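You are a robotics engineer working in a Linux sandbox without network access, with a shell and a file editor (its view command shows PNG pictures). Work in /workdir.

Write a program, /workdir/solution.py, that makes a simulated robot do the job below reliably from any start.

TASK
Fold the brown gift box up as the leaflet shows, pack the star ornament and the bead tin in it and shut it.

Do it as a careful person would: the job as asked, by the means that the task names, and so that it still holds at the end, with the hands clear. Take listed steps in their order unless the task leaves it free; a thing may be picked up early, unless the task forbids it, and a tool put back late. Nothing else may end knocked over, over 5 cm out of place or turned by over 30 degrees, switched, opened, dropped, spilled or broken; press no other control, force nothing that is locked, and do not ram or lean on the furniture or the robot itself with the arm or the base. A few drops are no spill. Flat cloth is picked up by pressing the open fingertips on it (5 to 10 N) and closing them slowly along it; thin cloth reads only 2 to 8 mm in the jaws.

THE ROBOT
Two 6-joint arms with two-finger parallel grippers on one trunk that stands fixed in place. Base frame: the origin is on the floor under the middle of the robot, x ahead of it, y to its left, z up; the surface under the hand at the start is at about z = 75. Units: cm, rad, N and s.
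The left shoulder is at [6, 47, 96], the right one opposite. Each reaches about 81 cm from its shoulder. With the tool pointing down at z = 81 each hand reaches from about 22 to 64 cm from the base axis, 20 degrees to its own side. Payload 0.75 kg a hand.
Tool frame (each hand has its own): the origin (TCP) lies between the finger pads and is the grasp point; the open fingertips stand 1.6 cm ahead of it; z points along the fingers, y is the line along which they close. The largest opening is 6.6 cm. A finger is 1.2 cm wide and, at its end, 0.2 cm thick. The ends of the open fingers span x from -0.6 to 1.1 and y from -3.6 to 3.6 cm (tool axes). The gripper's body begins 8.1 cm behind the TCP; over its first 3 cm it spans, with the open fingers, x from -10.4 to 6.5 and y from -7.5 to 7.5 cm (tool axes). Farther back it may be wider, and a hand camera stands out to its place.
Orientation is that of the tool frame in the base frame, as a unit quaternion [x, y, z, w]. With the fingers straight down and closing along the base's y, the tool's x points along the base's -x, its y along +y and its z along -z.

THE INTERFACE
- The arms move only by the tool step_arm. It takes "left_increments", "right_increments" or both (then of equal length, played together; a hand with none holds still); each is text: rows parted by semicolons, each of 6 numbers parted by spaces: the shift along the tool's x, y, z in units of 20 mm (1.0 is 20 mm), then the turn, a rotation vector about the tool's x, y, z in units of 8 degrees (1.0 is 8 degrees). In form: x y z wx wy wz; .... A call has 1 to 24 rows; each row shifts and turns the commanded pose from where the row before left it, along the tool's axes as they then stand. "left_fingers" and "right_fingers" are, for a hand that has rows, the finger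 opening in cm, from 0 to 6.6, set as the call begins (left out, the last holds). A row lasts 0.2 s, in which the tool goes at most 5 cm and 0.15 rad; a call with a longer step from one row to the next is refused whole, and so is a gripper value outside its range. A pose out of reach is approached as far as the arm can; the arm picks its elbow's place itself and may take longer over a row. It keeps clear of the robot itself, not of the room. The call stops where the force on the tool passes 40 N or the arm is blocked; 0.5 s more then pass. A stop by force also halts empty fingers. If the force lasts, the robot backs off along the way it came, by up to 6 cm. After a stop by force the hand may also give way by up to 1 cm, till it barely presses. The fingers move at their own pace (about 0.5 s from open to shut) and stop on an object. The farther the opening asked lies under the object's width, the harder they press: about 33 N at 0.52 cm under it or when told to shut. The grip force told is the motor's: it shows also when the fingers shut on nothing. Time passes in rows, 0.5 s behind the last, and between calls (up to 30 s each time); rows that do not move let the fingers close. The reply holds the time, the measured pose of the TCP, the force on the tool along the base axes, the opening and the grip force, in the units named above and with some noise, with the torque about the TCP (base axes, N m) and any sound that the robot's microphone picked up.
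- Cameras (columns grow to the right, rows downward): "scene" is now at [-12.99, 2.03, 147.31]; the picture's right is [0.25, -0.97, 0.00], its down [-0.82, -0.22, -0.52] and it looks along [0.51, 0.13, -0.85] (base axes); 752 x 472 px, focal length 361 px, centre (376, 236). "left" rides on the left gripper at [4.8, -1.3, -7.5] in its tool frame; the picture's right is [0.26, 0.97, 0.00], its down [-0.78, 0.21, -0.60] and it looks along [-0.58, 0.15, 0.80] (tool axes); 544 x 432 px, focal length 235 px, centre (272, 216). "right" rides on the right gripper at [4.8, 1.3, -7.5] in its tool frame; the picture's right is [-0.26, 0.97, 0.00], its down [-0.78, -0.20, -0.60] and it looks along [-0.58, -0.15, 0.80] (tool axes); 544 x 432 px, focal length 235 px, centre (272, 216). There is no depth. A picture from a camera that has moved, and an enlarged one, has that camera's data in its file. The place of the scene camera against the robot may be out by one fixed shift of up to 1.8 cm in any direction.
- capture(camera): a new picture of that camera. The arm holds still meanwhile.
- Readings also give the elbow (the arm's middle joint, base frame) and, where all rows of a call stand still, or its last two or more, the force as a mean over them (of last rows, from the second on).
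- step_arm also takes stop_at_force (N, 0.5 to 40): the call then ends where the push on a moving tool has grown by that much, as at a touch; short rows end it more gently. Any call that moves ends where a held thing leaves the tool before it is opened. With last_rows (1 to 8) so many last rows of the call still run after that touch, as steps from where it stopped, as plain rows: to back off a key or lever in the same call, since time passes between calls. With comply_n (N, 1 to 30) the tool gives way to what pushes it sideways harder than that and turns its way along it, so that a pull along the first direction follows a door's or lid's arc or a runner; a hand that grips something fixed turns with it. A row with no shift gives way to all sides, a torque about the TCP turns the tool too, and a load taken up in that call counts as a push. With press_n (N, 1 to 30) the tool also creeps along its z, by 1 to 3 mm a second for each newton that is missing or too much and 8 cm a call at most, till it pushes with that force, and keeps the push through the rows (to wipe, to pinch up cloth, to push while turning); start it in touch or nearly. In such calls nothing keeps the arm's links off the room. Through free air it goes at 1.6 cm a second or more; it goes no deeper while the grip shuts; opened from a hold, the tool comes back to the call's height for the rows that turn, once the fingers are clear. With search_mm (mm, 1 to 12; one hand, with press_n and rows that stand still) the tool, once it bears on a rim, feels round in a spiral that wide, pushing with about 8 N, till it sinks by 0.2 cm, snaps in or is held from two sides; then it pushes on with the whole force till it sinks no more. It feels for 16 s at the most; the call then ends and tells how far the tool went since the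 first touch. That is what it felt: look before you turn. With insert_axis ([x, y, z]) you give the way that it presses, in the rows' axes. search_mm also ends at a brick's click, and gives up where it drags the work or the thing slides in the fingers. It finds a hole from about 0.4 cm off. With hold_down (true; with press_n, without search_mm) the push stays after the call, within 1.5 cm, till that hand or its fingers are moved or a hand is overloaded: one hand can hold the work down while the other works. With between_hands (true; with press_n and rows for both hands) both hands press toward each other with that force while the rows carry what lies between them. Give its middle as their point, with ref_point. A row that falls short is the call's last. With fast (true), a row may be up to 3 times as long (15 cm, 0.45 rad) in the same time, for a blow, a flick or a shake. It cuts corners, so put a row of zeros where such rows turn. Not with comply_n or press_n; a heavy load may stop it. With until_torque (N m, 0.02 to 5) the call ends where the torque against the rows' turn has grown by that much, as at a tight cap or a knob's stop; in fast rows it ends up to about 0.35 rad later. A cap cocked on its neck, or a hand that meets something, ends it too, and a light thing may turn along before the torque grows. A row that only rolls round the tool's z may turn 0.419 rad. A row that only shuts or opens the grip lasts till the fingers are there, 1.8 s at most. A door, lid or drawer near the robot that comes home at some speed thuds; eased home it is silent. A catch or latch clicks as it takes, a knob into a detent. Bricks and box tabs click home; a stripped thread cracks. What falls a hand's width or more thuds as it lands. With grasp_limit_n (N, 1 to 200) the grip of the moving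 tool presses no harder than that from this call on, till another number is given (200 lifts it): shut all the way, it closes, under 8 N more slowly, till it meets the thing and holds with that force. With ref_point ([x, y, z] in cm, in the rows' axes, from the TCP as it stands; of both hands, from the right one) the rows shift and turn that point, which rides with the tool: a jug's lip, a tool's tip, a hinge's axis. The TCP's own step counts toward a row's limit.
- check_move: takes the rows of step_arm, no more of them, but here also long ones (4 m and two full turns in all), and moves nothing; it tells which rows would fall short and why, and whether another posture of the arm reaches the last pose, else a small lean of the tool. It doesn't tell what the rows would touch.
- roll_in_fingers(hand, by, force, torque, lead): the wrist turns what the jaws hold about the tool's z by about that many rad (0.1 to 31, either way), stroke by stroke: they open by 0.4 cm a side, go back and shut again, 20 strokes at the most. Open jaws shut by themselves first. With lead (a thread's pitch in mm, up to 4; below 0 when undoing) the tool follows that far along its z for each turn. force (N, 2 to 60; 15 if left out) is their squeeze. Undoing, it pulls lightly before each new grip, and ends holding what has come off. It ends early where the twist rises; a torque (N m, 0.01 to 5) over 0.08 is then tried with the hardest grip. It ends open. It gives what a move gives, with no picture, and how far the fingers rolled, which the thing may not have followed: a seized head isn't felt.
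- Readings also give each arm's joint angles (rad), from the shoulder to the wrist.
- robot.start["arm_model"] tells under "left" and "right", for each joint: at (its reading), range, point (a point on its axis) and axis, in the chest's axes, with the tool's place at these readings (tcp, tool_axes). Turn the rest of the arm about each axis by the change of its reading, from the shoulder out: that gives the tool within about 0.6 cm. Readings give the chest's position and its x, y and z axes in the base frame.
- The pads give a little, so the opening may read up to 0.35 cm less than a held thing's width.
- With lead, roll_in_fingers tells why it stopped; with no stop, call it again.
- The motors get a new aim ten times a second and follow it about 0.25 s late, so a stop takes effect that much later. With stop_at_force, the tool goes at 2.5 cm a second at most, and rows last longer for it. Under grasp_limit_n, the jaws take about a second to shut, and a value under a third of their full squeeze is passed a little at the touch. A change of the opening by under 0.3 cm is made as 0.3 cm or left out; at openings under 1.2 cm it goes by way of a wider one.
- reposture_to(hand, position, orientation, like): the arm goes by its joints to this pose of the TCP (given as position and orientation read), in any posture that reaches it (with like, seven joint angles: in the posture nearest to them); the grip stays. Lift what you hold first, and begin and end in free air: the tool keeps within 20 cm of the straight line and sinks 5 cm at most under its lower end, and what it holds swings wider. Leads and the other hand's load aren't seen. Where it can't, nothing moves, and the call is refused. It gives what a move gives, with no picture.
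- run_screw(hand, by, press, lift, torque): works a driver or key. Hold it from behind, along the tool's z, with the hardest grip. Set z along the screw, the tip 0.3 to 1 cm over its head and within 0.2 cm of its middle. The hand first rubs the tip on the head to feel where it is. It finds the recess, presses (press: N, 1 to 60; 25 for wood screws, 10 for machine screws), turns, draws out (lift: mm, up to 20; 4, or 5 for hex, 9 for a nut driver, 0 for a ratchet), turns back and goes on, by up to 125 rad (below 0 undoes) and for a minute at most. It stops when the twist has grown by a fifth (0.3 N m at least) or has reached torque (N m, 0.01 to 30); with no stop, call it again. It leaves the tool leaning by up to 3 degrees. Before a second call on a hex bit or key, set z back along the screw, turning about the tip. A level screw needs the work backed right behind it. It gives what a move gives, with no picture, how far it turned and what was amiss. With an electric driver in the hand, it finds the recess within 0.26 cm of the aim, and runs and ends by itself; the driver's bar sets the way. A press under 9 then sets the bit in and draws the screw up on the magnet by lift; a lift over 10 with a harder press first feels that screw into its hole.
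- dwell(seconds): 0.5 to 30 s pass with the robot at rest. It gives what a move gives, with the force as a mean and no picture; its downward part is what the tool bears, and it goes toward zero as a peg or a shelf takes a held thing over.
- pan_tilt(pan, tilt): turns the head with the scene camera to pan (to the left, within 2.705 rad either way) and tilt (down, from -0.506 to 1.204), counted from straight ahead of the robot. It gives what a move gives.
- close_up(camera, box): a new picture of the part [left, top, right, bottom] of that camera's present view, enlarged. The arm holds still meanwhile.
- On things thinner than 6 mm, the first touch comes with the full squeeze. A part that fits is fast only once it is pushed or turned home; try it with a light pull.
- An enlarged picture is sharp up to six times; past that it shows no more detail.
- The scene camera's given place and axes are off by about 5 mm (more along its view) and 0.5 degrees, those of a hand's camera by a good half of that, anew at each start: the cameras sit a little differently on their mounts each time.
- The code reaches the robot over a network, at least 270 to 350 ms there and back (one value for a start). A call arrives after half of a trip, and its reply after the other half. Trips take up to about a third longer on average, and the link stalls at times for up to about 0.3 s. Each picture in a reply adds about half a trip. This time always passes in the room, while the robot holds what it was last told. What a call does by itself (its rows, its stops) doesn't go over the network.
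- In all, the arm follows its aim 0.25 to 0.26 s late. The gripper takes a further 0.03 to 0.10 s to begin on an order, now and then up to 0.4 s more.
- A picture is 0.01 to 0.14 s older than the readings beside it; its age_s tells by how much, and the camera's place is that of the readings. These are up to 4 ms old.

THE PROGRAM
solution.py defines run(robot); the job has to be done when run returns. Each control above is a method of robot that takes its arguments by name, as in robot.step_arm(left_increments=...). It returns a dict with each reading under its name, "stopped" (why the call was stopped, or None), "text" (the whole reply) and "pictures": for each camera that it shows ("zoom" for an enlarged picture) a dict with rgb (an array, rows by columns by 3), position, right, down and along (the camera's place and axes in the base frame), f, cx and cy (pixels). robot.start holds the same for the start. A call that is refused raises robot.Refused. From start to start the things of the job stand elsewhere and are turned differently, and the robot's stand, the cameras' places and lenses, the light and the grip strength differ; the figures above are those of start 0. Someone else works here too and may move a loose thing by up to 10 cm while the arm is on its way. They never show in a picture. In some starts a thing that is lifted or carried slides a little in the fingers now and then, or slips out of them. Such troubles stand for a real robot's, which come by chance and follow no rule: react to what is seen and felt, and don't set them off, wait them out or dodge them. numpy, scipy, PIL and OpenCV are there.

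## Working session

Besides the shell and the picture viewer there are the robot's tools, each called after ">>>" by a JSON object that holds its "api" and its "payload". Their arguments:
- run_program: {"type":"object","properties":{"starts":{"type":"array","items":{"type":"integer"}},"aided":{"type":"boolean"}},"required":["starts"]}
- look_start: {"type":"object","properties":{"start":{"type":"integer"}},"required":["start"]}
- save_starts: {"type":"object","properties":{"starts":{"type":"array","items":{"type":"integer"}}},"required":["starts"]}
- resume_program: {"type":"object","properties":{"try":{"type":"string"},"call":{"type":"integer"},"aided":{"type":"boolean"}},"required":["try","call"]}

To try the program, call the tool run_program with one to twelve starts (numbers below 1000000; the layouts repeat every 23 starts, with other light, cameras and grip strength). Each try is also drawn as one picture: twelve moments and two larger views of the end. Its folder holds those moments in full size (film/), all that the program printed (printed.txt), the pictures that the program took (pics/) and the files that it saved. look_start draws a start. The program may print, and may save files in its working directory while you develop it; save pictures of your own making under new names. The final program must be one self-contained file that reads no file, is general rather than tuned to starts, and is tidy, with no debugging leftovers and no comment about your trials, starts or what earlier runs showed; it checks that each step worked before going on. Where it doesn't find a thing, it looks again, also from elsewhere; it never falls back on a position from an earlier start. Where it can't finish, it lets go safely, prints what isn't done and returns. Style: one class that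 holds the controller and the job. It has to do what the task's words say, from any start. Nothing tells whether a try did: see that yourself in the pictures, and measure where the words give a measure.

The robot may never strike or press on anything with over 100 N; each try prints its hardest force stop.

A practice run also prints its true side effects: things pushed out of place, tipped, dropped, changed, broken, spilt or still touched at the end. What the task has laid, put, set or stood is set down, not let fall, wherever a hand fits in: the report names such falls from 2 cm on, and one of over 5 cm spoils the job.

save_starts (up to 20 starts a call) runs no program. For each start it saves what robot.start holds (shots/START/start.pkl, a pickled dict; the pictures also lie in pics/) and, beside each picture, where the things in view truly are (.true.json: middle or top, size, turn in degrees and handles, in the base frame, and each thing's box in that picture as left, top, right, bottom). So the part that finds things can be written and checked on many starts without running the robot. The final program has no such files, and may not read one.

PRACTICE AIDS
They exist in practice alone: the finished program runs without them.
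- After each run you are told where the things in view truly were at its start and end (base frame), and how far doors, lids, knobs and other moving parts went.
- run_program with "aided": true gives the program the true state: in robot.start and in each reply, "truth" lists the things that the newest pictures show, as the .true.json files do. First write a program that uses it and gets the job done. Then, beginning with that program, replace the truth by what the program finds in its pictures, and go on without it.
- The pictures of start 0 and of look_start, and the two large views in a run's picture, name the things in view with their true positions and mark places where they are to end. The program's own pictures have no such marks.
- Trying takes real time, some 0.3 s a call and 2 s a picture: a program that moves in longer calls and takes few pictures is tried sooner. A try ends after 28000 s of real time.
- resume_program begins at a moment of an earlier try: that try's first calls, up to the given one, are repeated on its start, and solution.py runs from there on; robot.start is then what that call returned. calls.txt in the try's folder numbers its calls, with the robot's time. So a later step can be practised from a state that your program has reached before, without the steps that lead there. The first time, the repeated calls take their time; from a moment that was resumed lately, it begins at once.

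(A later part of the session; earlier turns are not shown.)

View /tmp/a.png

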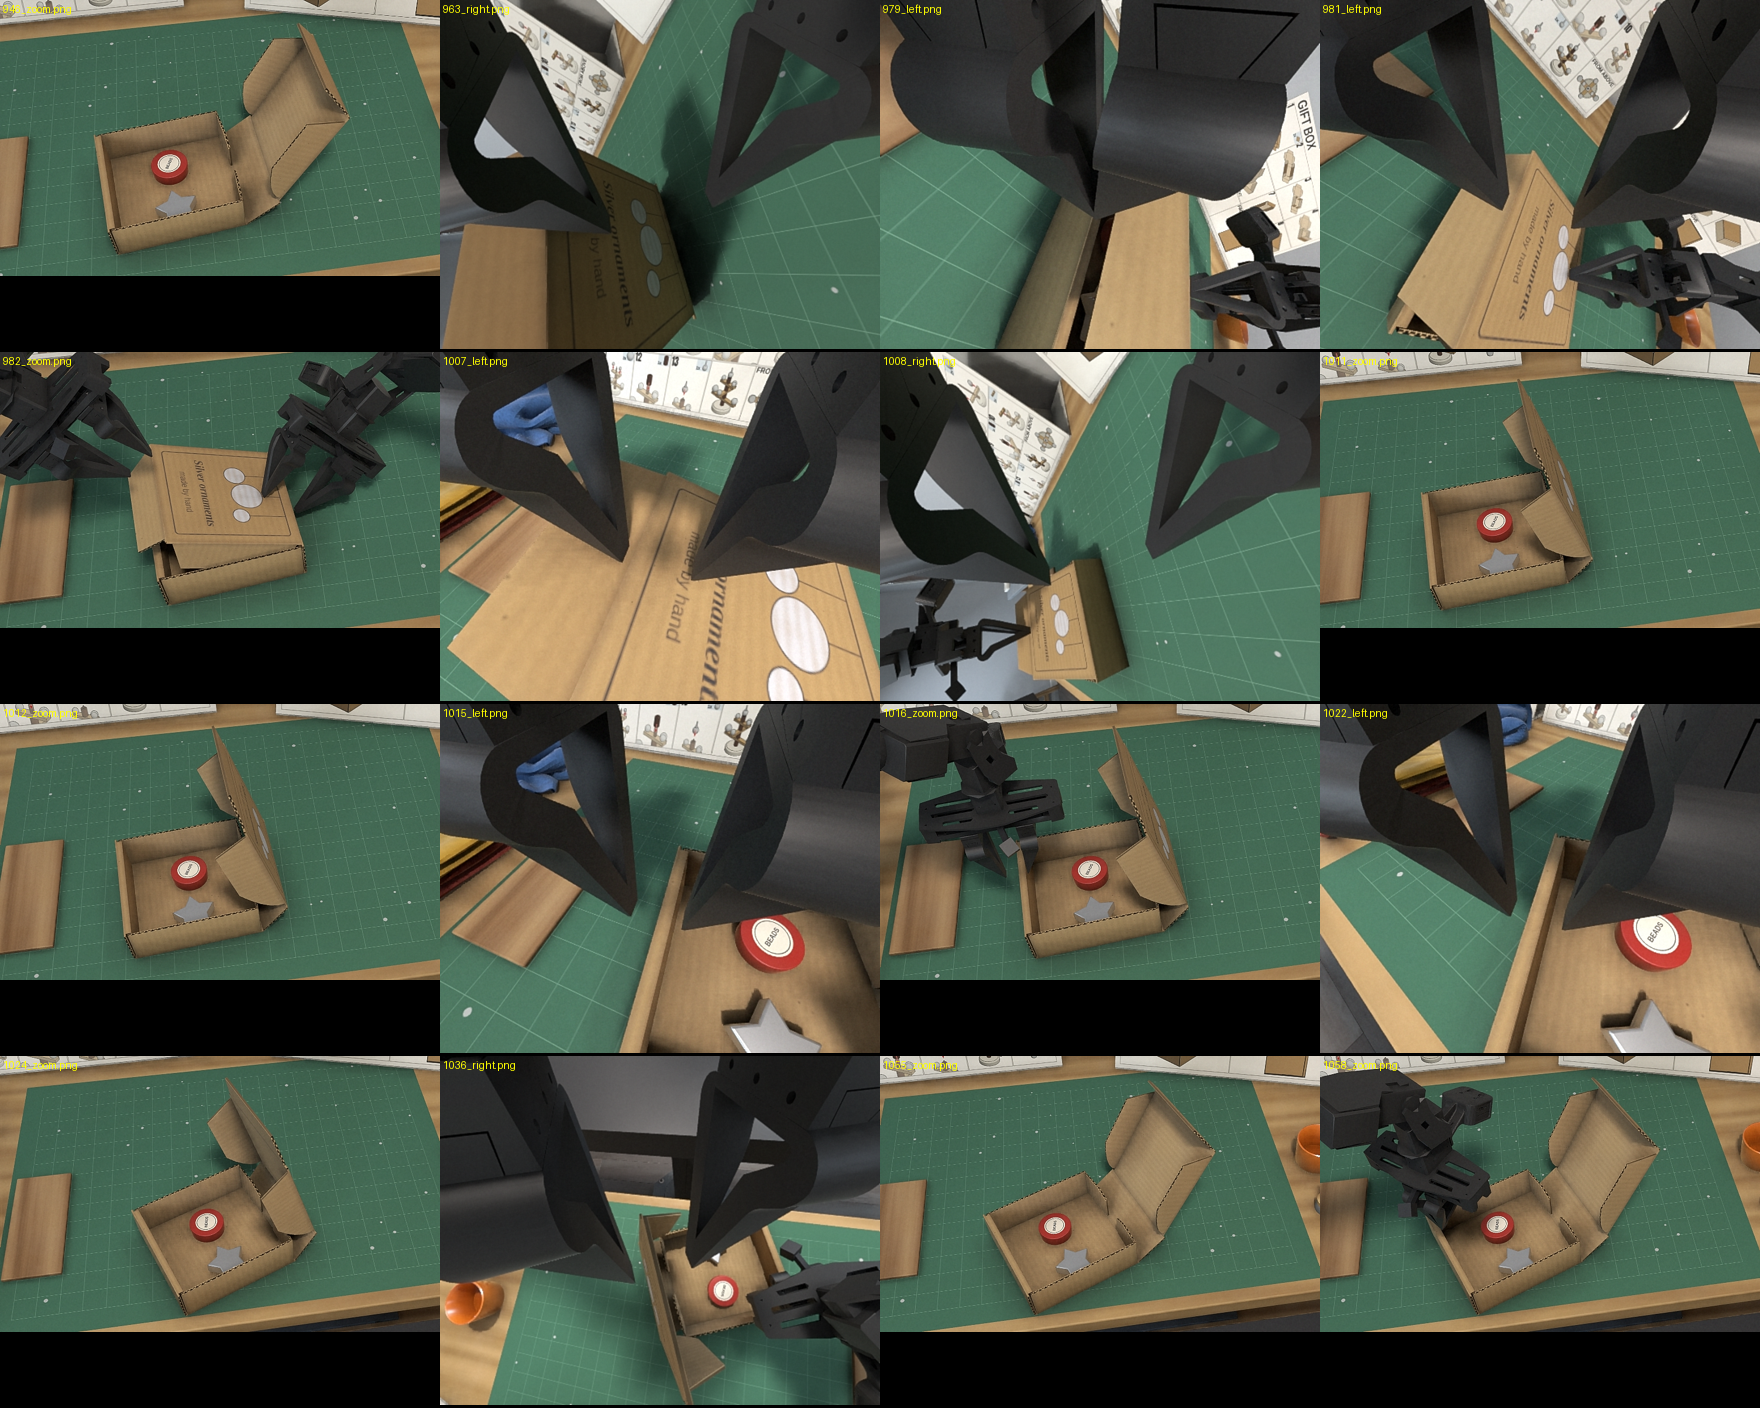

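View /tmp/b.png

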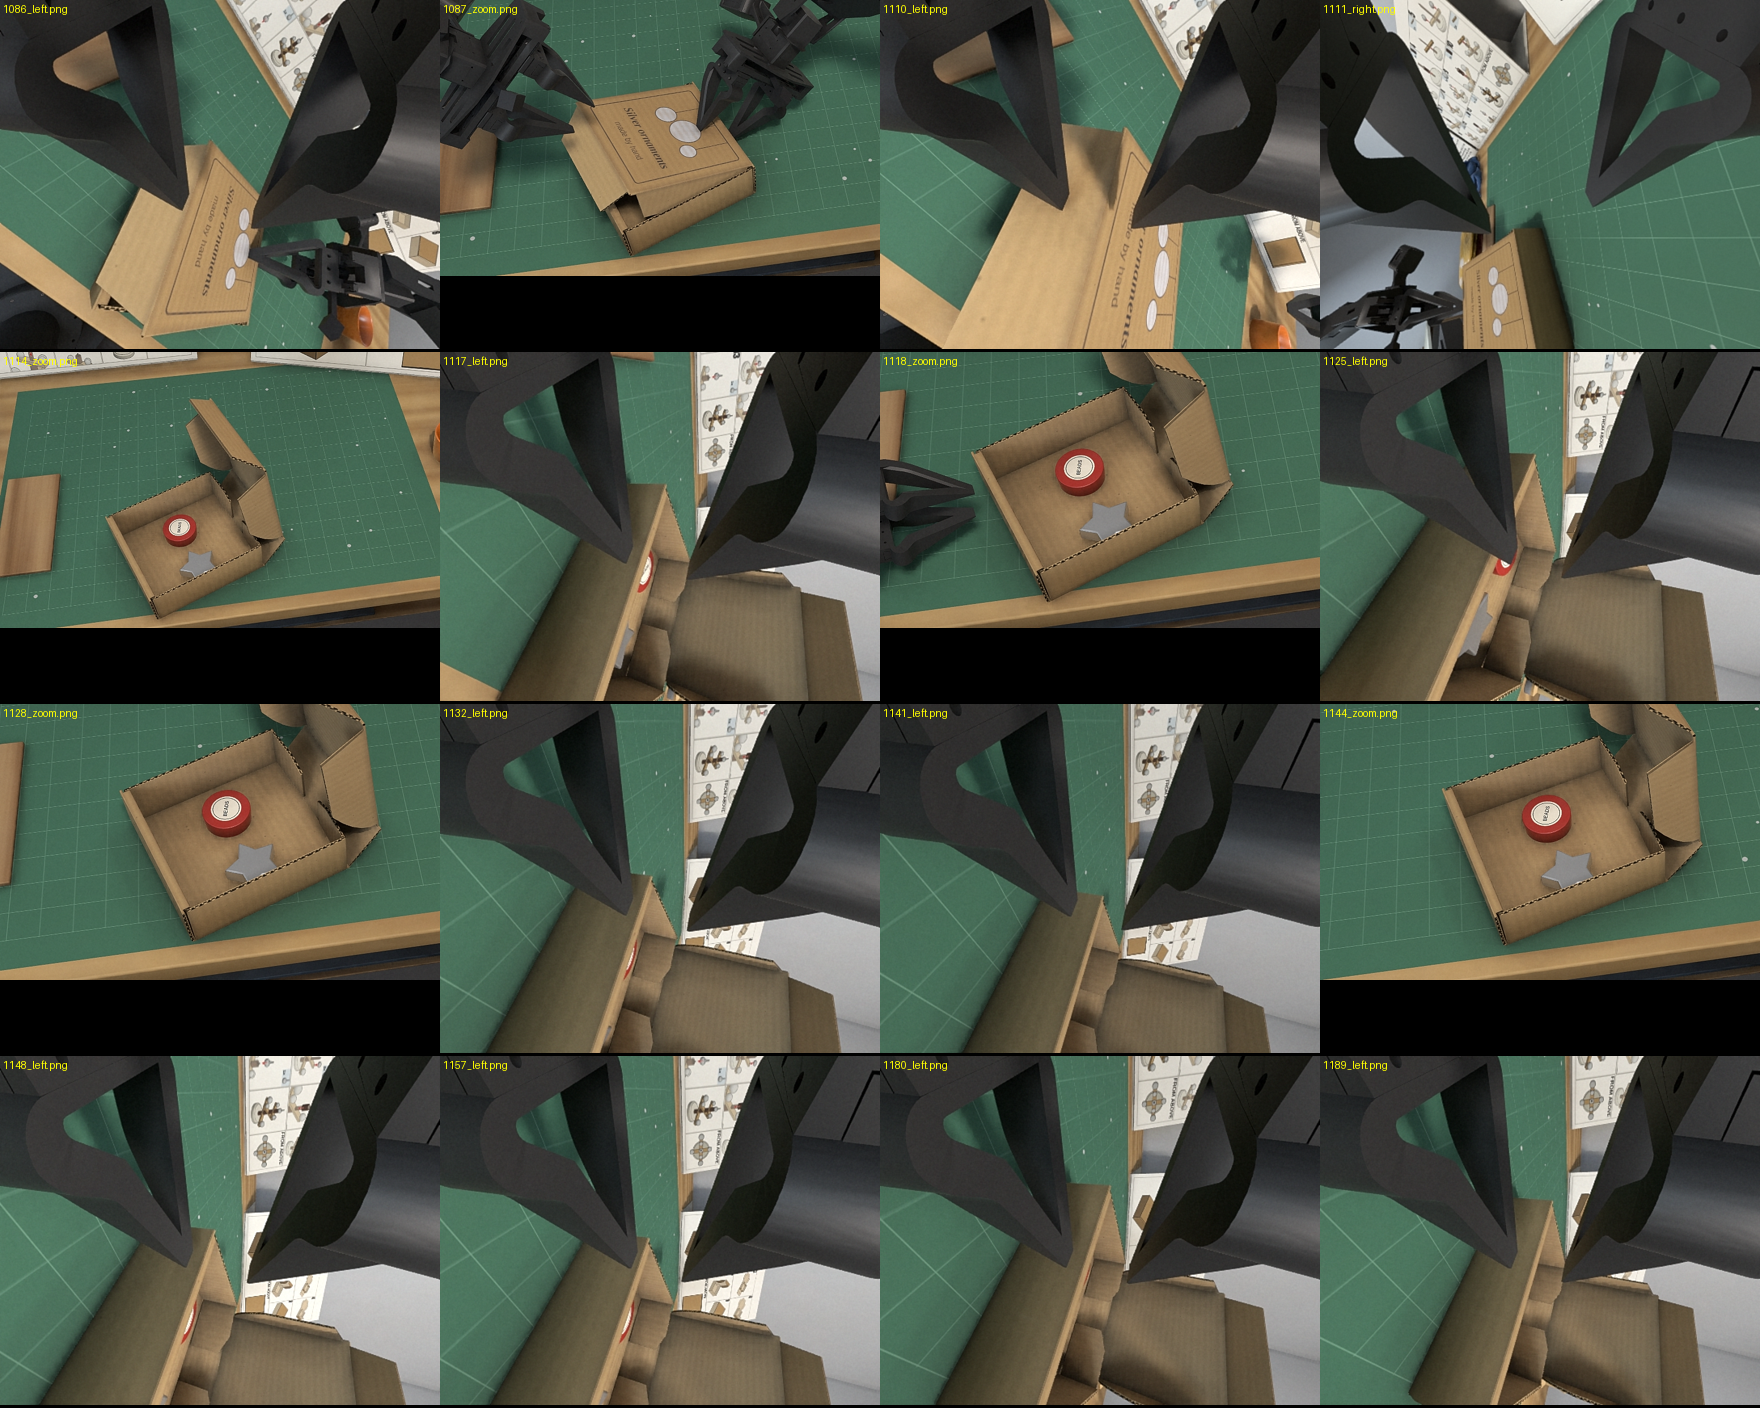

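```bash
cd /workdir && cat src/d_vision.py
```

```text
    # ------------------------------------------------------------------------ the eyes

    def camera_pose(self, view):
        error = self.state[ERRORS[view.camera]]
        askew = twist((0, 0, 0), error[3:6])
        if view.camera == 'scene':
            return shift(*error[:3]) @ view.pose @ askew
        mount = self.arms[view.camera].mount
        return self.tool(view.camera, view.joints) @ inverse(TIP_TO_TOOL) @ askew @ TIP_TO_TOOL @ mount

    def pixels(self, view, points):
        return project(view, inverse(self.camera_pose(view)), points)

    def snap(self, camera, around=None):
        """Take a picture; that of the scene camera is enlarged around the given points, else around the box."""
        if camera == 'scene':
            rims = np.vstack([rim_points(self.shape()), rim_points({**self.shape(), **self.unsure})])
            seen = self.pixels(self.head, apply(self.box(), rims) if around is None else around)
            low, high = seen.min(0) - 14, seen.max(0) + 14
            corners = np.r_[np.maximum(low, 0), np.minimum(high, self.head.size)]
            picture = self.call('close_up', camera=camera, box=[int(value) for value in corners])['pictures']['zoom']
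        else:
            picture = self.call('capture', camera=camera)['pictures'][camera]
        view = develop(camera, picture)
        if camera != 'scene':
            view.joints = self.joints(camera)
            if self.arms[camera].mount is None:
                self.arms[camera].mount = camera_mount(view)
        return view

    def evidence(self, view):
        """+1 for card on the mat, -1 for bare mat, 0 for what tells nothing."""
        if self.mat is None:
            return view.card - view.green
        camera, (width, height) = self.camera_pose(view), view.size
        rays = np.c_[(grid(range(0, height, 4), range(0, width, 4))[:, ::-1] + 1.5 - view.centre) / view.focus,
                     np.ones(-(-width // 4) * -(-height // 4))] @ camera[:3, :3].T
        ground = camera[:3, 3] + rays * ((camera[2, 3] - MAT_HEIGHT) / np.maximum(-rays[:, 2], 1e-3))[:, None]
        free = ((ground[:, :2] > self.mat[0] + 1) & (ground[:, :2] < self.mat[1] - 1)).all(1)
        free &= clearance(ground[:, None], 1., self.clutter) > 0
        free = cv2.resize(free.reshape(-1, -(-width // 4)).astype(np.float32), (width, height))
        return view.card * free - view.green

    def search(self, view, image, points, weights, place, height, spans, steps):
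        """The place (x, y, yaw) near a guess where weighted points collect the most from an image, and that sum."""
        camera = inverse(self.camera_pose(view))
        scale = view.focus / max(5., np.linalg.norm(apply(camera, [(*place[:2], height)])))
        for step in steps:
            soft = np.pad(cv2.GaussianBlur(image, (0, 0), max(.5, .4 * step[0] * scale)), 1)
            offsets = grid(*(np.arange(-round(span / size), round(span / size) + 1) * size
                             for span, size in zip(spans, (step[0], *step))))
            scores = []
            for part in np.array_split(offsets, len(offsets) // 2000 + 1):
                seen = project(view, camera @ lying(place + part, height), points)
                column, row = np.moveaxis(np.clip(np.rint(seen), -1, view.size).astype(int) + 1, -1, 0)
                scores.append(soft[row, column] @ weights)
            scores = np.concatenate(scores)
            best = np.argmax(scores - .002 * np.linalg.norm(offsets / (1, 1, 5), axis=1) / step[0] ** .5)
            place, spans = place + offsets[best], (step[0], step[0], min(spans[2], step[1]))
        return place, scores[best]

    def sight_box(self, view, spans):
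        """Find the box roughly by its silhouette and pull the estimate toward it; tells how well it matched."""
        shape, camera = self.shape(), self.camera_pose(view)
        eye, bare = (inverse(self.box()) @ camera)[:3, 3], ~carried_by(self.unsure)[PIECES.panel]
        for state in (shape, {**shape, **self.unsure}):
            bare &= np.isinf(first_hit(panel_frames(state), eye, rim_points(shape, -.5), -1))
        points = np.vstack([rim_points(shape, inset)[bare] for inset in (.5, -.5)])
        steps = [step for step in ((1.6, 6), (.6, 2), (.25, .8)) if step[0] < spans[0] / 2]
        place, score = self.search(view, self.evidence(view), points, np.repeat((1, -1), bare.sum()) / len(points),
                                   self.state[PLACE].copy(), MAT_HEIGHT, spans, steps)
        if view.camera == 'scene':
            self.state[PLACE] = place
            return score
        rays, prior = apply(inverse(camera) @ lying(place, MAT_HEIGHT), points), (self.state.copy(), inverse(self.spread))
        inside = (np.abs(project(view, np.eye(4), rays) / view.size - .5) < .5).all(1)
        for _ in range(3):
            camera, model = self.camera_pose(view), apply(self.box(), points[inside])
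            ways = [unit(np.cross(rays[inside] @ camera[:3, :3].T, camera[:3, axis])) for axis in (0, 1)]
            self.update([(self.sensitivity(view, model, across, 0), ((camera[:3, 3] - model) * across).sum(1), np.ones(len(model)))
                         for across in ways], *prior)
        return score

    def sensitivity(self, view, points, across, panels):
        """How far points of the box seem to move along `across` for each number of the estimate."""
        def about(pivots, axes):
            return np.einsum('ni,nki->nk', across, np.cross(axes, points[:, None] - pivots))

        frames, camera = self.box() @ panel_frames(self.shape()), self.camera_pose(view)
        rates = np.zeros((len(points), len(self.state)))
        rates[:, PLACE] = np.c_[across[:, :2], np.radians(about(frames[0, :3, 3], [(0, 0, 1)]))]
        rates[:, ANGLES] = np.radians(about(frames[1:, :3, 3], frames[1:, :3, 0])) * CARRIES[panels, 1:]
        if view.camera == 'scene':
            rates[:, ERRORS['scene']] = -np.c_[across, about(camera[:3, 3], camera[:3, :3].T)]
        else:
            error = self.state[ERRORS[view.camera]]
            tips = self.tool(view.camera, view.joints) @ inverse(TIP_TO_TOOL)
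            pivots, axes = joint_axes(view.camera, view.joints + error[6:])
            rates[:, ERRORS[view.camera]] = -np.c_[across, about(tips[:3, 3], tips[:3, :3].T), about(pivots + error[:3], axes)]
        return rates

    def update(self, rows, prior, information):
        """One Gauss-Newton step on rows of (sensitivity, offset, weight); gives the new information matrix."""
        rates, offsets, weights = (np.concatenate(part) for part in zip(*rows))
        total = information + rates.T @ (rates * weights[:, None])
        self.state += np.linalg.solve(total, rates.T @ (weights * offsets) + information @ (prior - self.state))
        return total

    def edges(self, view, shape, panels, reach):
        """Look for the visible outline pieces of some panels within about `reach` of where they should be."""
        camera, frames = self.camera_pose(view), self.box() @ panel_frames(shape)
        eye, chosen = camera[:3, 3], np.flatnonzero(panels[PIECES.panel])
        frame = frames[PIECES.panel[chosen]]
        along, outward, points = (np.einsum('nij,nj->ni', frame[:, :3, :3], part[chosen])
                                  for part in (PIECES.along, PIECES.outward, PIECES.centre))
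        points = points + frame[:, :3, 3]
        across = unit(np.cross(along, points - eye))
        across *= np.sign((across * outward).sum(1))[:, None]
        slant = (frame[:, :3, 2] * across).sum(1)
        points = points + frame[:, :3, 2] * np.sign(slant)[:, None] * CARD / 2
        cut_face = CARD * np.abs(slant) * (((eye - points) * outward).sum(1) > 0)
        depth = first_hit(frames, eye, points + .06 * across, PIECES.panel[chosen])
        distance, bare = (points - eye) @ camera[:3, 2], np.isinf(depth)
        inside = (np.abs(project(view, inverse(camera), points) / view.size - .5) < .485).all(1)
        keep = inside & (distance > 3) & (depth > -.25) & (bare | ~PIECES.crease[chosen])
        chosen, points, along, across, cut_face, distance, bare = (
            part[keep] for part in (chosen, points, along, across, cut_face, distance, bare))
        step = np.maximum(.06, distance / view.focus)[:, None]
        count = int(np.clip(2.2 * reach / .06, 3, 30)) + 7
        offsets = np.arange(-count, count + 1) * step
        lines = points[:, None] + along[:, None] * (PIECES.size[chosen, None] * np.linspace(-.4, .4, 6))[..., None]
        seen = project(view, inverse(camera), lines[:, None] + (offsets[..., None] * across[:, None])[:, :, None])
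        score = edge_scores(view, seen, bare, np.rint(cut_face[:, None] / step).astype(int))
        peak = (score[:, 1:-1] >= score[:, :-2]) & (score[:, 1:-1] > score[:, 2:])
        gated = score[:, 1:-1] * peak * np.exp(-.5 * (offsets[:, 1:-1] / np.maximum(reach, 1.2 * step)) ** 2)
        rows, best = np.arange(len(score)), gated.argmax(1) + 1
        before, at, after = (score[rows, best + k] for k in (-1, 0, 1))
        offset = offsets[rows, best] + step[:, 0] * np.clip(.5 * (before - after) / np.minimum(before - 2 * at + after, -1e-6), -.5, .5)
        return Record(panel=PIECES.panel[chosen], size=PIECES.size[chosen], points=points, across=across, offset=offset,
                      strength=np.minimum(gated.max(1, initial=0), 1), pixel=distance / view.focus,
                      open=sample(view.open, seen[:, count]).mean(1) > .9)

    def agreement(self, view, shape, panels, par=.3):
        """By how much a picture shows the outline just where it should be, over a share of its length that counts as par."""
        found = self.edges(view, shape, panels, .12)
        return (found.size * found.open * (found.strength - par)).sum()

    def fit(self, views, panels, reaches, nudge=0.):
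        """Refine the whole estimate on the edges of some panels; gives the new information matrix."""
        prior, information = self.state.copy(), inverse(self.spread)
        self.state += nudge
        for reach in reaches:
            rows = []
            for view in views:
                found = self.edges(view, self.shape(), panels, reach)
                weight = found.size * (found.strength > .2) * found.strength / (.15 ** 2 + (1.5 * found.pixel) ** 2)
                weight /= 1 + (found.offset / (reach / 2.5 + found.pixel / 2)) ** 2
                rows.append((self.sensitivity(view, found.points, found.across, found.panel), found.offset, weight))
            total = self.update(rows, prior, information)
        return total

    def coverage(self, view, shape, evidence):
        """The evidence for card inside the box's outline, in square cm."""
        corners = np.vstack([apply(self.box() @ panel_frames(shape) @ shift(z=z), np.pad(OUTLINES, ((0, 0), (0, 0), (0, 1))))
                             for z in (-CARD / 2, CARD / 2)])
        camera = inverse(self.camera_pose(view))
        mask = np.zeros(evidence.shape, np.uint8)
        for outline in apply(camera, corners):
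            outline = clip_near(outline)
            if len(outline):
                cv2.fillPoly(mask, [np.rint(8 * project(view, np.eye(4), outline)).astype(np.int32)], 1, shift=3)
        distance = np.linalg.norm(apply(camera, self.box()[None, :3, 3]))
        return cv2.sumElems(evidence * mask)[0] * (distance / view.focus) ** 2

    def scan(self, views):
        """Try the unsure creases at all their angles, from how they should be and from how they were; keep the best."""
        names, expected = [name for name in NAMES if name in self.unsure], self.shape()
        evidence = [self.evidence(view) for view in views]

        def support(creases, shape):
            seen = sum(self.agreement(view, shape, carried_by(creases)) + .5 * self.coverage(view, shape, image)
                       for view, image in zip(views, evidence))
            unsprung = max(0, shape['flap'] - FLAP_REST - 7) * (shape['back'] + shape['lid'] < 150)
            return seen - unsprung - sum(min(abs(shape[name] - expected[name]), 20) for name in names) / 10

        def improve(shape):
            for name in [name for name in names if name != 'top'] * min(len(names), 2):
                trials = [{**shape, name: angle} for angle in np.r_[np.arange(-12, 97, 2.5), shape[name] + np.arange(-5, 6)]]
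                child = {'back': 'lid', 'lid': 'flap', 'front': 'inner'}.get(name)
                if child in names:
                    trials += [{**trial, child: shape[child] + shape[name] - trial[name]} for trial in trials[::2]]
                shape = max(trials, key=partial(support, [name]))
            return shape

        starts = [expected, {**expected, **self.unsure}][:len(names)]
        self.state[ANGLES] = list(max(map(improve, starts), key=partial(support, names)).values())

    def register(self, views):
        """Fit all panels. In a new posture an arm may err by more than the search for edges reaches, so try other starts too."""
        state, spread = self.state, self.spread

        def outcome(view=None, aside=None):
            self.state, self.spread, nudge = state.copy(), spread.copy(), np.zeros(len(state))
            if view:
                self.doubt(ERRORS[view.camera], np.multiply(ARM_DOUBT, .7))
                nudge[ERRORS[view.camera]][:3] = self.camera_pose(view)[:3, :2] @ aside
            information = self.fit(views, EVERY_PANEL, (.5, .35, .25, .18, .14, .14), nudge)
            score = sum(self.agreement(each, self.shape(), EVERY_PANEL) for each in views) - 6 * bool(view)
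            return Record(score=score, state=self.state, spread=inverse(information))

        best = outcome()
        for view in views:
            for distance, par in ((.9, .7), (1.8, .6)) if view.camera in HANDS else ():
                self.state = best.state
                if self.agreement(view, self.shape(), EVERY_PANEL, par) < 0:
                    others = [outcome(view, aside) for aside in grid(*[(-distance, 0, distance)] * 2)]
                    best = max(best, *others, key=lambda result: result.score)
        self.state, self.spread = best.state, best.spread

    def refit(self, views, searching=False):
        """Bring the estimate up to date from pictures taken while the box lay still; a search settles the unsure creases."""
        self.doubt(PLACE, (.25, .25, 1) if self.engaged else (1, 1, 3))
        self.doubt(ANGLES, [12. if name in self.unsure and name != 'top' else 1.5 for name in NAMES[1:]])
        for name in ('top', 'inner') if self.locked() else ():
            index = ANGLES.start + NAMES.index(name) - 1
            self.spread[index] = self.spread[:, index] = 0
            self.state[index], self.spread[index, index] = 90, .1
        for view in views:
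            self.doubt(ERRORS[view.camera], 0 if view.camera == 'scene' else ARM_DRIFT)
        if searching and self.unsure:
            self.fit(views, ~carried_by(self.unsure), (1.2, .8, .5, .3, .2))
            self.scan(views)
            self.unsure = {}
        self.register(views)

    def recognise(self, views):
        """Settle the unsure creases; tells whether the first picture bears the outcome out."""
        self.refit(views, searching=True)
        return self.agreement(views[0], self.shape(), EVERY_PANEL, .48) > 0

    def shows_lying(self, camera, reach):
        """Whether a new picture shows the box lying within about `reach` of where it lay; the estimate stays as it is."""
        view, panels, kept = self.snap(camera), ~carried_by(self.unsure), (self.state.copy(), self.spread.copy())
        self.doubt(PLACE, (1, 1, 3))
        self.fit([view], panels, np.geomspace(reach, .14, 6))
        agreement = self.agreement(view, self.shape(), panels)
        self.state, self.spread = kept
        return agreement > 0

    def locate(self):
        """Look for the box all over the mat, turning the head till it is seen."""
        for pan, tilt in ((-.15, .95), (-.45, .9), (.2, .9), (0, .7)):
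            self.call('pan_tilt', pan=pan, tilt=tilt)
            self.state[PLACE] = 0
            if self.survey():
                self.state[PLACE] = (*self.mat.mean(0), 0)
                if self.sight_box(self.head, (*np.ptp(self.mat, axis=0) / 2 - 5, 180)) > LEAST_MATCH:
                    return
        raise RuntimeError('the box is not to be seen')

    def look_down(self):
        """A picture from the head in which the box has been sighted, and whether the box lay where it was thought to."""
        stayed = True
        for _ in range(3):
            before, view = self.state[PLACE].copy(), self.snap('scene')
            if self.sight_box(view, (13, 13, 30)) < LEAST_MATCH:
                self.clear_away()
                self.locate()
            elif np.abs((self.state[PLACE] - before) / (1.5, 1.5, 5)).max() < 1:
                break
            stayed = False
        return view, stayed

    def survey(self):
        """Find the mat and what else lies on it; whatever is beyond its sides counts as occupied."""
        self.head = view = develop('scene', self.call('capture', camera='scene')['pictures']['scene'])
        xs, ys = np.arange(18, 90, .5), np.arange(-75, 55, .5)
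        seen = self.pixels(view, grid(xs, ys, [MAT_HEIGHT])).reshape(len(xs), len(ys), 2)
        green = cv2.morphologyEx((sample(view.green, seen) > .5).astype(np.uint8), cv2.MORPH_CLOSE, np.ones((3, 3)))
        _, labels, stats, _ = cv2.connectedComponentsWithStats(green)
        rows, columns = np.nonzero(green.astype(bool) & (stats[labels, cv2.CC_STAT_AREA] > 200))
        if not len(rows):
            return False
        self.mat = np.percentile(np.c_[xs[rows], ys[columns]], (.3, 99.7), axis=0)
        (near, right), (far, left) = self.mat
        self.clutter = []
        if self.state[PLACE].any():
            ground = grid(xs, ys, [MAT_HEIGHT])
            rays = unit(ground - self.camera_pose(view)[:3, 3])
            box = clearance((ground[:, None] - rays[:, None] * np.arange(0, 26, 1.5)[:, None]), 1.1,
                            panel_blocks(self.shape(), self.box())) < 0
            other = ((ground[:, :2] > self.mat[0] + .7) & (ground[:, :2] < (min(far, 62), left - .7))).all(1) & ~box
            other = other.reshape(green.shape) & ~green.astype(bool)
            other = cv2.morphologyEx(other.astype(np.uint8), cv2.MORPH_OPEN, np.ones((5, 5)))
            for contour in cv2.findContours(other, cv2.RETR_EXTERNAL, cv2.CHAIN_APPROX_SIMPLE)[0]:
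                centre, size, yaw = cv2.minAreaRect(np.c_[xs[contour[:, 0, 1]], ys[contour[:, 0, 0]]].astype(np.float32))
                half = np.array(size) / 2 + .3
                top = BOARD_HEIGHT if half.max() > 6.5 and self.set_down == THINGS.keys() else 2.4
                self.clutter.append(block((*-half, -1), (*half, top), shift(*centre, MAT_HEIGHT) @ rz(yaw)))
        self.bounds = [block((-99, -199, 0), (19, 199, 84.5)), block((far - 1, -199, 0), (199, 199, 140)),
                       block((30, -199, 0), (199, right - 2, 85)), block((0, left + 1, 0), (199, 199, 81))]
        self.obstacles = self.bounds + [(frame, low - .5, high + .5) for frame, low, high in self.clutter]
        return True

    def find_thing(self, name, view, guess, spans):
        """Where the star or the tin is seen, with the height that it stands at, or None."""
        thing = THINGS[name]

        def match(look):
            place, height, reach = np.array(guess, float), MAT_HEIGHT + BOARD_HEIGHT, (*spans, thing.twist)
            for steps in ([(.7, 12), (.2, 4)], [(.2, 3), (.07, 1)]):
                place, score = self.search(view, getattr(view, thing.colour), *look, place, height, reach, steps)
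                height, reach = self.floor(place), (.8, .8, min(thing.twist, 6))
            return Record(place=place, height=height, score=score)

        found = max(map(match, thing.looks), key=lambda found: found.score)
        return found if found.score > .45 else None

    def floor(self, place):
        """The height of what lies under a place: the base of the box, the board or the mat."""
        point = np.array([(*place[:2], MAT_HEIGHT)])
        if np.abs(apply(inverse(self.box()), point)[0, :2]).max() < 7.6:
            return MAT_HEIGHT + CARD
        boards = [part for part in self.clutter if part[2][:2].max() > 6.5]
        return MAT_HEIGHT + BOARD_HEIGHT * (clearance(point, 0, boards) < 0)
```

```bash
cd /workdir && cat devrun.py; cat exp.py | head -60
```

```text
"""Development wrapper: logs, checkpoints, and (aided) repairs the estimate from the truth."""
import sys,os,pickle,time,copy,traceback; sys.path.insert(0,'/workdir')
from final import *
np.set_printoptions(precision=1,suppress=True,linewidth=220)
TN={'front':'front wall','top':'wall top','inner':'inner wall','back':'back wall','flap':'lid flap','right wing':'right lid wing','left wing':'left lid wing'}
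SHORT=dict(zip(NAMES,'base front top inner back lid flap Rs Rf Rb Rw Ls Lf Lb Lw'.split()))
def parse(truths):
    T={}
    for t in truths:
        for k in t or (): T[k['name']]=k
    ang={n:T['brown gift box '+TN.get(n,n)]['now'] for n in NAMES[1:] if 'brown gift box '+TN.get(n,n) in T}
    b=T.get('brown gift box'); place=None
    if b: place=np.array([*b['centre'][:2],b['yaw']%360-180])
    return Record(angles=ang,place=place,tilt=b and b.get('tilt'),things={n:T[n] for n in THINGS if n in T},raw=T)
class Dev(GiftBoxJob):
    REPAIR=True; STOP=None; DETAIL=(); LOUD=False
    def __init__(s,robot):
        super().__init__(robot); s.calls=0; s.nfit=0; s.t0=time.time(); s.known={}; s.step=''; s.last_truth=robot.start.get('truth')
    def say(s,*a,quiet=False):
        for f in [open('log.txt','a')]+[sys.stdout]*(not quiet and s.LOUD): print('[%d %.0fs]'%(s.calls,s.reply['time_s']),*a,flush=True,file=f)
    def hands(s): return ' '.join('%s op %.2f/%.0f r%.1f tip %s miss %s F %s'%(h[0],s.opening(h),s.reply[h+'_grasp_force'],np.degrees(np.arcsin(s.tip(h,True)[2,1])),np.array2string(s.tip(h,True)[:3,3],precision=2),(s.tip(h,True)-s.tip(h))[:3,3],np.round(s.box()[:3,:3].T@s.reply[h+'_ft_force']).astype(int)) for h in s.engaged)
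    def attempt(s,aim,action,*a):
        def f():
            try: action(*a)
            except RuntimeError as e: s.say('TROUBLE',aim,e,'@',[l.name for l in traceback.extract_tb(e.__traceback__)][2:],quiet=True); raise
        return super().attempt(aim,f)
    def call(s,control,**a):
        s.calls+=1; r=super().call(control,**a)
        if r.get('pictures'): s.last_pic=next(iter(r['pictures'].values())); s.last_truth=r.get('truth')
        extra=[l for l in r['text'].split('\n') if l and not l.startswith(('time_s','left_','right_','chest','head pan','left joints','right joints','stops so far'))]
        if extra and control in('step_arm','dwell'): s.say('TEXT',' | '.join(extra)[:110])
        return r
    def snap(s,camera,around=None):
        v=super().snap(camera,around); v.raw=s.last_pic; v.truth=s.last_truth; return v
    def allowed(s,*a):
        s.calls+=1; ok=super().allowed(*a)
        if not ok: s.say('route refused')
        return ok
    def pause(s,seconds):
        super().pause(seconds); s.peek('held')
    def peek(s,tag,force=False):
        if not(force or any(d in s.step for d in s.DETAIL)): return
        h=s.engaged[-1] if s.engaged else 'left'; v=s.snap(h); T=parse([v.truth]); s.npeek=getattr(s,'npeek',0)+1
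        cv2.imwrite('p%03d.png'%s.npeek,v.raw['rgb'][...,::-1])
        s.say('peek',s.npeek,tag,T.place,T.tilt,' '.join('%s=%.0f'%(SHORT[n],a) for n,a in T.angles.items() if abs(a-s.known.get(n,0))>1.5),'|',s.hands(),quiet=True)
        s.known.update({n:a for n,a in T.angles.items() if abs(a-s.known.get(n,0))>1.5})
    def send(s,*a,**o):
        super().send(*a,**o)
        if s.engaged and not s.free:
            if any(d+'!' in s.DETAIL for d in s.step.split()): s.peek('go',True)
            else: s.say('  move',s.hands(),quiet=True)
    free=False
    def play(s,rows,jaws,free=False,**o):
        s.free=free
        try: super().play(rows,jaws,free,**o)
        finally: s.free=False
    def settle(s,*a,**k):
        d,s.DETAIL=s.DETAIL,()
        try: super().settle(*a,**k)
        finally: s.DETAIL=d
    def refit(s,views,searching=False):
        released=searching
        s.nfit+=1; T=parse([v.truth for v in sorted(views,key=lambda v:v.camera)])
        rec=dict(state=s.state.copy(),spread=s.spread.copy(),unsure=dict(s.unsure),mat=s.mat,clutter=s.clutter,mount={h:s.arms[h].mount for h in HANDS},engaged=list(s.engaged),
                 views=[dict(camera=v.camera,joints=getattr(v,'joints',None),truth=v.truth,pic={k:(cv2.imencode('.png',x)[1] if k=='rgb' else x) for k,x in v.raw.items()}) for v in views],step=s.step,known=dict(s.known),released=released)
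        t=time.time(); super().refit(views,released); t=time.time()-t; note=''
        if T.place is not None or T.angles:
            s.known.update(T.angles); err={n:s.angle(n)-x for n,x in T.angles.items()}; perr=s.state[PLACE]-T.place if T.place is not None else np.zeros(3)
            bad={n:e for n,e in err.items() if abs(e)>2.5 and n!='top' and not(n=='inner' and abs(e+err.get('top',0))<3)}
            note='true %s perr %s %s | '%(T.place,perr,'TILT%s'%T.tilt if T.tilt else '')+' '.join('%s=%.0f(%+.0f)'%(SHORT[n],T.angles[n],err[n]) for n in T.angles if n in rec['unsure'] or n in bad)
            if s.REPAIR and released and (max(map(abs,bad.values()),default=0)>5 or np.abs(perr/(.7,.7,2)).max()>1):
                note+=' REPAIRED'; s.state,s.spread=rec['state'].copy(),rec['spread'].copy()
                if T.place is not None: s.state[PLACE]=T.place
                s.state[ANGLES]=[s.known.get(n,s.angle(n)) for n in NAMES[1:]]
                s.spread[:17]=0; s.spread[:,:17]=0; s.doubt(slice(0,17),[.05]*3+[.3]*14)
                s.spread=inverse(s.fit(views,np.ones(len(NAMES),bool),(.8,.5,.35,.25,.18,.14)))
        else: note='est %s '%s.state[PLACE]+' '.join('%s=%.0f'%(SHORT[n],s.angle(n)) for n in NAMES if n in rec['unsure'])
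        rec['after']=s.state.copy(); pickle.dump(rec,open('fit%03d.pkl'%s.nfit,'wb'))
        s.say('fit',s.nfit,''.join(v.camera[0] for v in views),'%.0fs'%t,note)
    FORCE=0
    def shows_lying(s,camera,reach):
        old=s.agreement; got=[]
        def spy(view,shape,panels,par=.3):
            a,b=old(view,shape,panels,0),old(view,shape,panels,1); got.append('%.2f of %.0f'%(a/max(1,a-b),a-b)); return old(view,shape,panels,par)
        s.agreement=spy
        try: r=super().shows_lying(camera,reach)
        finally: del s.agreement
        if s.step=='shut' and camera!='scene' and r and not s.FORCE: s.shows_lying('scene',.25)
        b=parse([s.last_truth]); s.say('lying',s.step,camera,r,*got,b.place,b.tilt)
        if s.step=='shut' and s.FORCE: s.FORCE-=1; return False
        return r
    def begin(s,key,extra=0.,**k):
        ways=super().begin(key,extra,**k); s.step=' '.join(key)
        s.say('BEGIN',s.step,s.state[PLACE],'cost %.1f'%s.choose(key,extra)[1],[' '.join('%s'%v if k=='hand' else '%g'%v for k,v in vars(w).items() if k!='index') for w in ways]); return ways
    def anchor(s,h):
        p=s.reading(h); super().anchor(h); s.say('anchor',h,'moved',(s.reading(h)-p)[:3,3],'bias',s.arms[h].bias*1000)
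    def bear_on(s,way,*a):
        s.say('bear',' '.join('%s'%v for k,v in vars(way).items() if k!='index')); super().bear_on(way,*a)
    def pick_up(s,name,way):
        s.say('pick',' '.join('%s'%v for k,v in vars(way).items() if k!='index')); return super().pick_up(name,way)
    def haul(s,hand,*a):
        p=s.state[PLACE].copy(); super().haul(hand,*a); s.say('haul',hand,p,'->',s.state[PLACE])
    def find_thing(s,name,view,*a):
        f=super().find_thing(name,view,*a); T=parse([view.truth]).things.get(name); s.nthing=getattr(s,'nthing',0)+1
        cv2.imwrite('t%02d.png'%s.nthing,view.raw['rgb'][...,::-1])
        s.say('thing',s.nthing,name,view.camera,f and (f.place,f.height,round(float(f.score),2)),T and (T['centre'],T['yaw'],T['tilt'])); return f
    def checkpoint(s):
        st={k:v for k,v in s.__dict__.items() if k not in('robot','stages','reply','last_pic','head','places')}
        st['head']=Record(camera='scene',pose=s.head.pose,focus=s.head.focus,centre=s.head.centre,size=s.head.size)
        st['reply']={k:v for k,v in s.reply.items() if k!='pictures'}; st['goal']=s.goal_index
        pickle.dump(st,open('ck%d.pkl'%s.calls,'wb'))
    def insist(s,goal,lack,step,tries):
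        s.goal_index=[g[0] for g in s.goals()].index(goal)
        if s.goal_index<getattr(s,'first_goal',0): return True
        if s.STOP and s.STOP in goal: return False
        def logged():
            s.checkpoint(); s.say('GOAL',goal,'lack %.0f'%lack(),'real %.0f'%(time.time()-s.t0)); step()
        return super().insist(goal,lack,logged,min(tries,getattr(s,'TRIES',99)))
    def look_round(s):
        if not getattr(s,'resume',None): return super().look_round()
        st=pickle.load(open(s.resume,'rb')); s.first_goal=st.pop('goal'); st.pop('t0'); [st.pop(k,None) for k in list(st) if k.isupper() or k in('resume','first_goal')]; s.__dict__.update(st); s.unsure={}
        for a in s.arms.values(): a.__dict__.setdefault('holding',False); a.__dict__.setdefault('adrift',False)
        s.plan()
def launch(robot,**o):
    d=Dev(robot); d.__dict__.update(o)
    try: d.run()
    except Exception: traceback.print_exc(file=sys.stdout)
    d.LOUD=True; d.say('END real %.0f'%(time.time()-d.t0))
import sys; sys.path.insert(0,'/workdir')
from devrun import *
def revive(robot,ck,fit=None):
    s=Dev(robot); s.REPAIR=False; s.LOUD=True; st=pickle.load(open(ck,'rb')); st.pop('goal'); st.pop('t0'); st.pop('reply')
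    [st.pop(k,None) for k in list(st) if k.isupper()]; s.__dict__.update(st); s.reply={**robot.start}
    if fit:
        r=pickle.load(open(fit,'rb')); s.state,s.spread=r['after'],r['spread']
    for h in HANDS:
        vars(s.arms[h]).update(aim=s.joints(h),trend=np.zeros(6),load=np.zeros(3),adrift=False); s.arms[h].command=s.compensate(h,s.arms[h].aim,np.zeros(3))
    return s
def ratio(s,v,panels=EVERY_PANEL):
    f=s.edges(v,s.shape(),panels,.12); n=(f.size*f.open).sum(); return '%.2f of %.0f'%((f.size*f.open*f.strength).sum()/max(1,n),n)
def look(s,h,tag):
    v=s.snap(h); T=parse([v.truth]); s.npeek=getattr(s,'npeek',0)+1; cv2.imwrite('p%03d.png'%s.npeek,v.raw['rgb'][...,::-1])
    b=T.raw.get('brown gift box'); s.say('look',s.npeek,tag,b and (b['centre'],b['tilt']),' '.join('%s=%.0f'%(SHORT[n],a) for n,a in T.angles.items() if abs(a)>2),'|',s.hands()); return v
def back_by_lid(T):
    """Back angle from the true middle of the lid."""
    b=T.raw.get('brown gift box'); l=T.raw.get('brown gift box lid')
    if not(b and l): return None
    p=apply(inverse(lying(T.place,MAT_HEIGHT)),[l['centre']])[0]; y,z=-p[1]-8.15,p[2]-.15
    a=T.angles['lid']; return '%.0f (r %.1f vs %.1f)'%(np.degrees(np.arctan2(z,y)-np.arctan2(7.62*sin(a),5.11+7.62*cos(a))),np.hypot(y,z),np.hypot(7.62*sin(a),5.11+7.62*cos(a)))
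```

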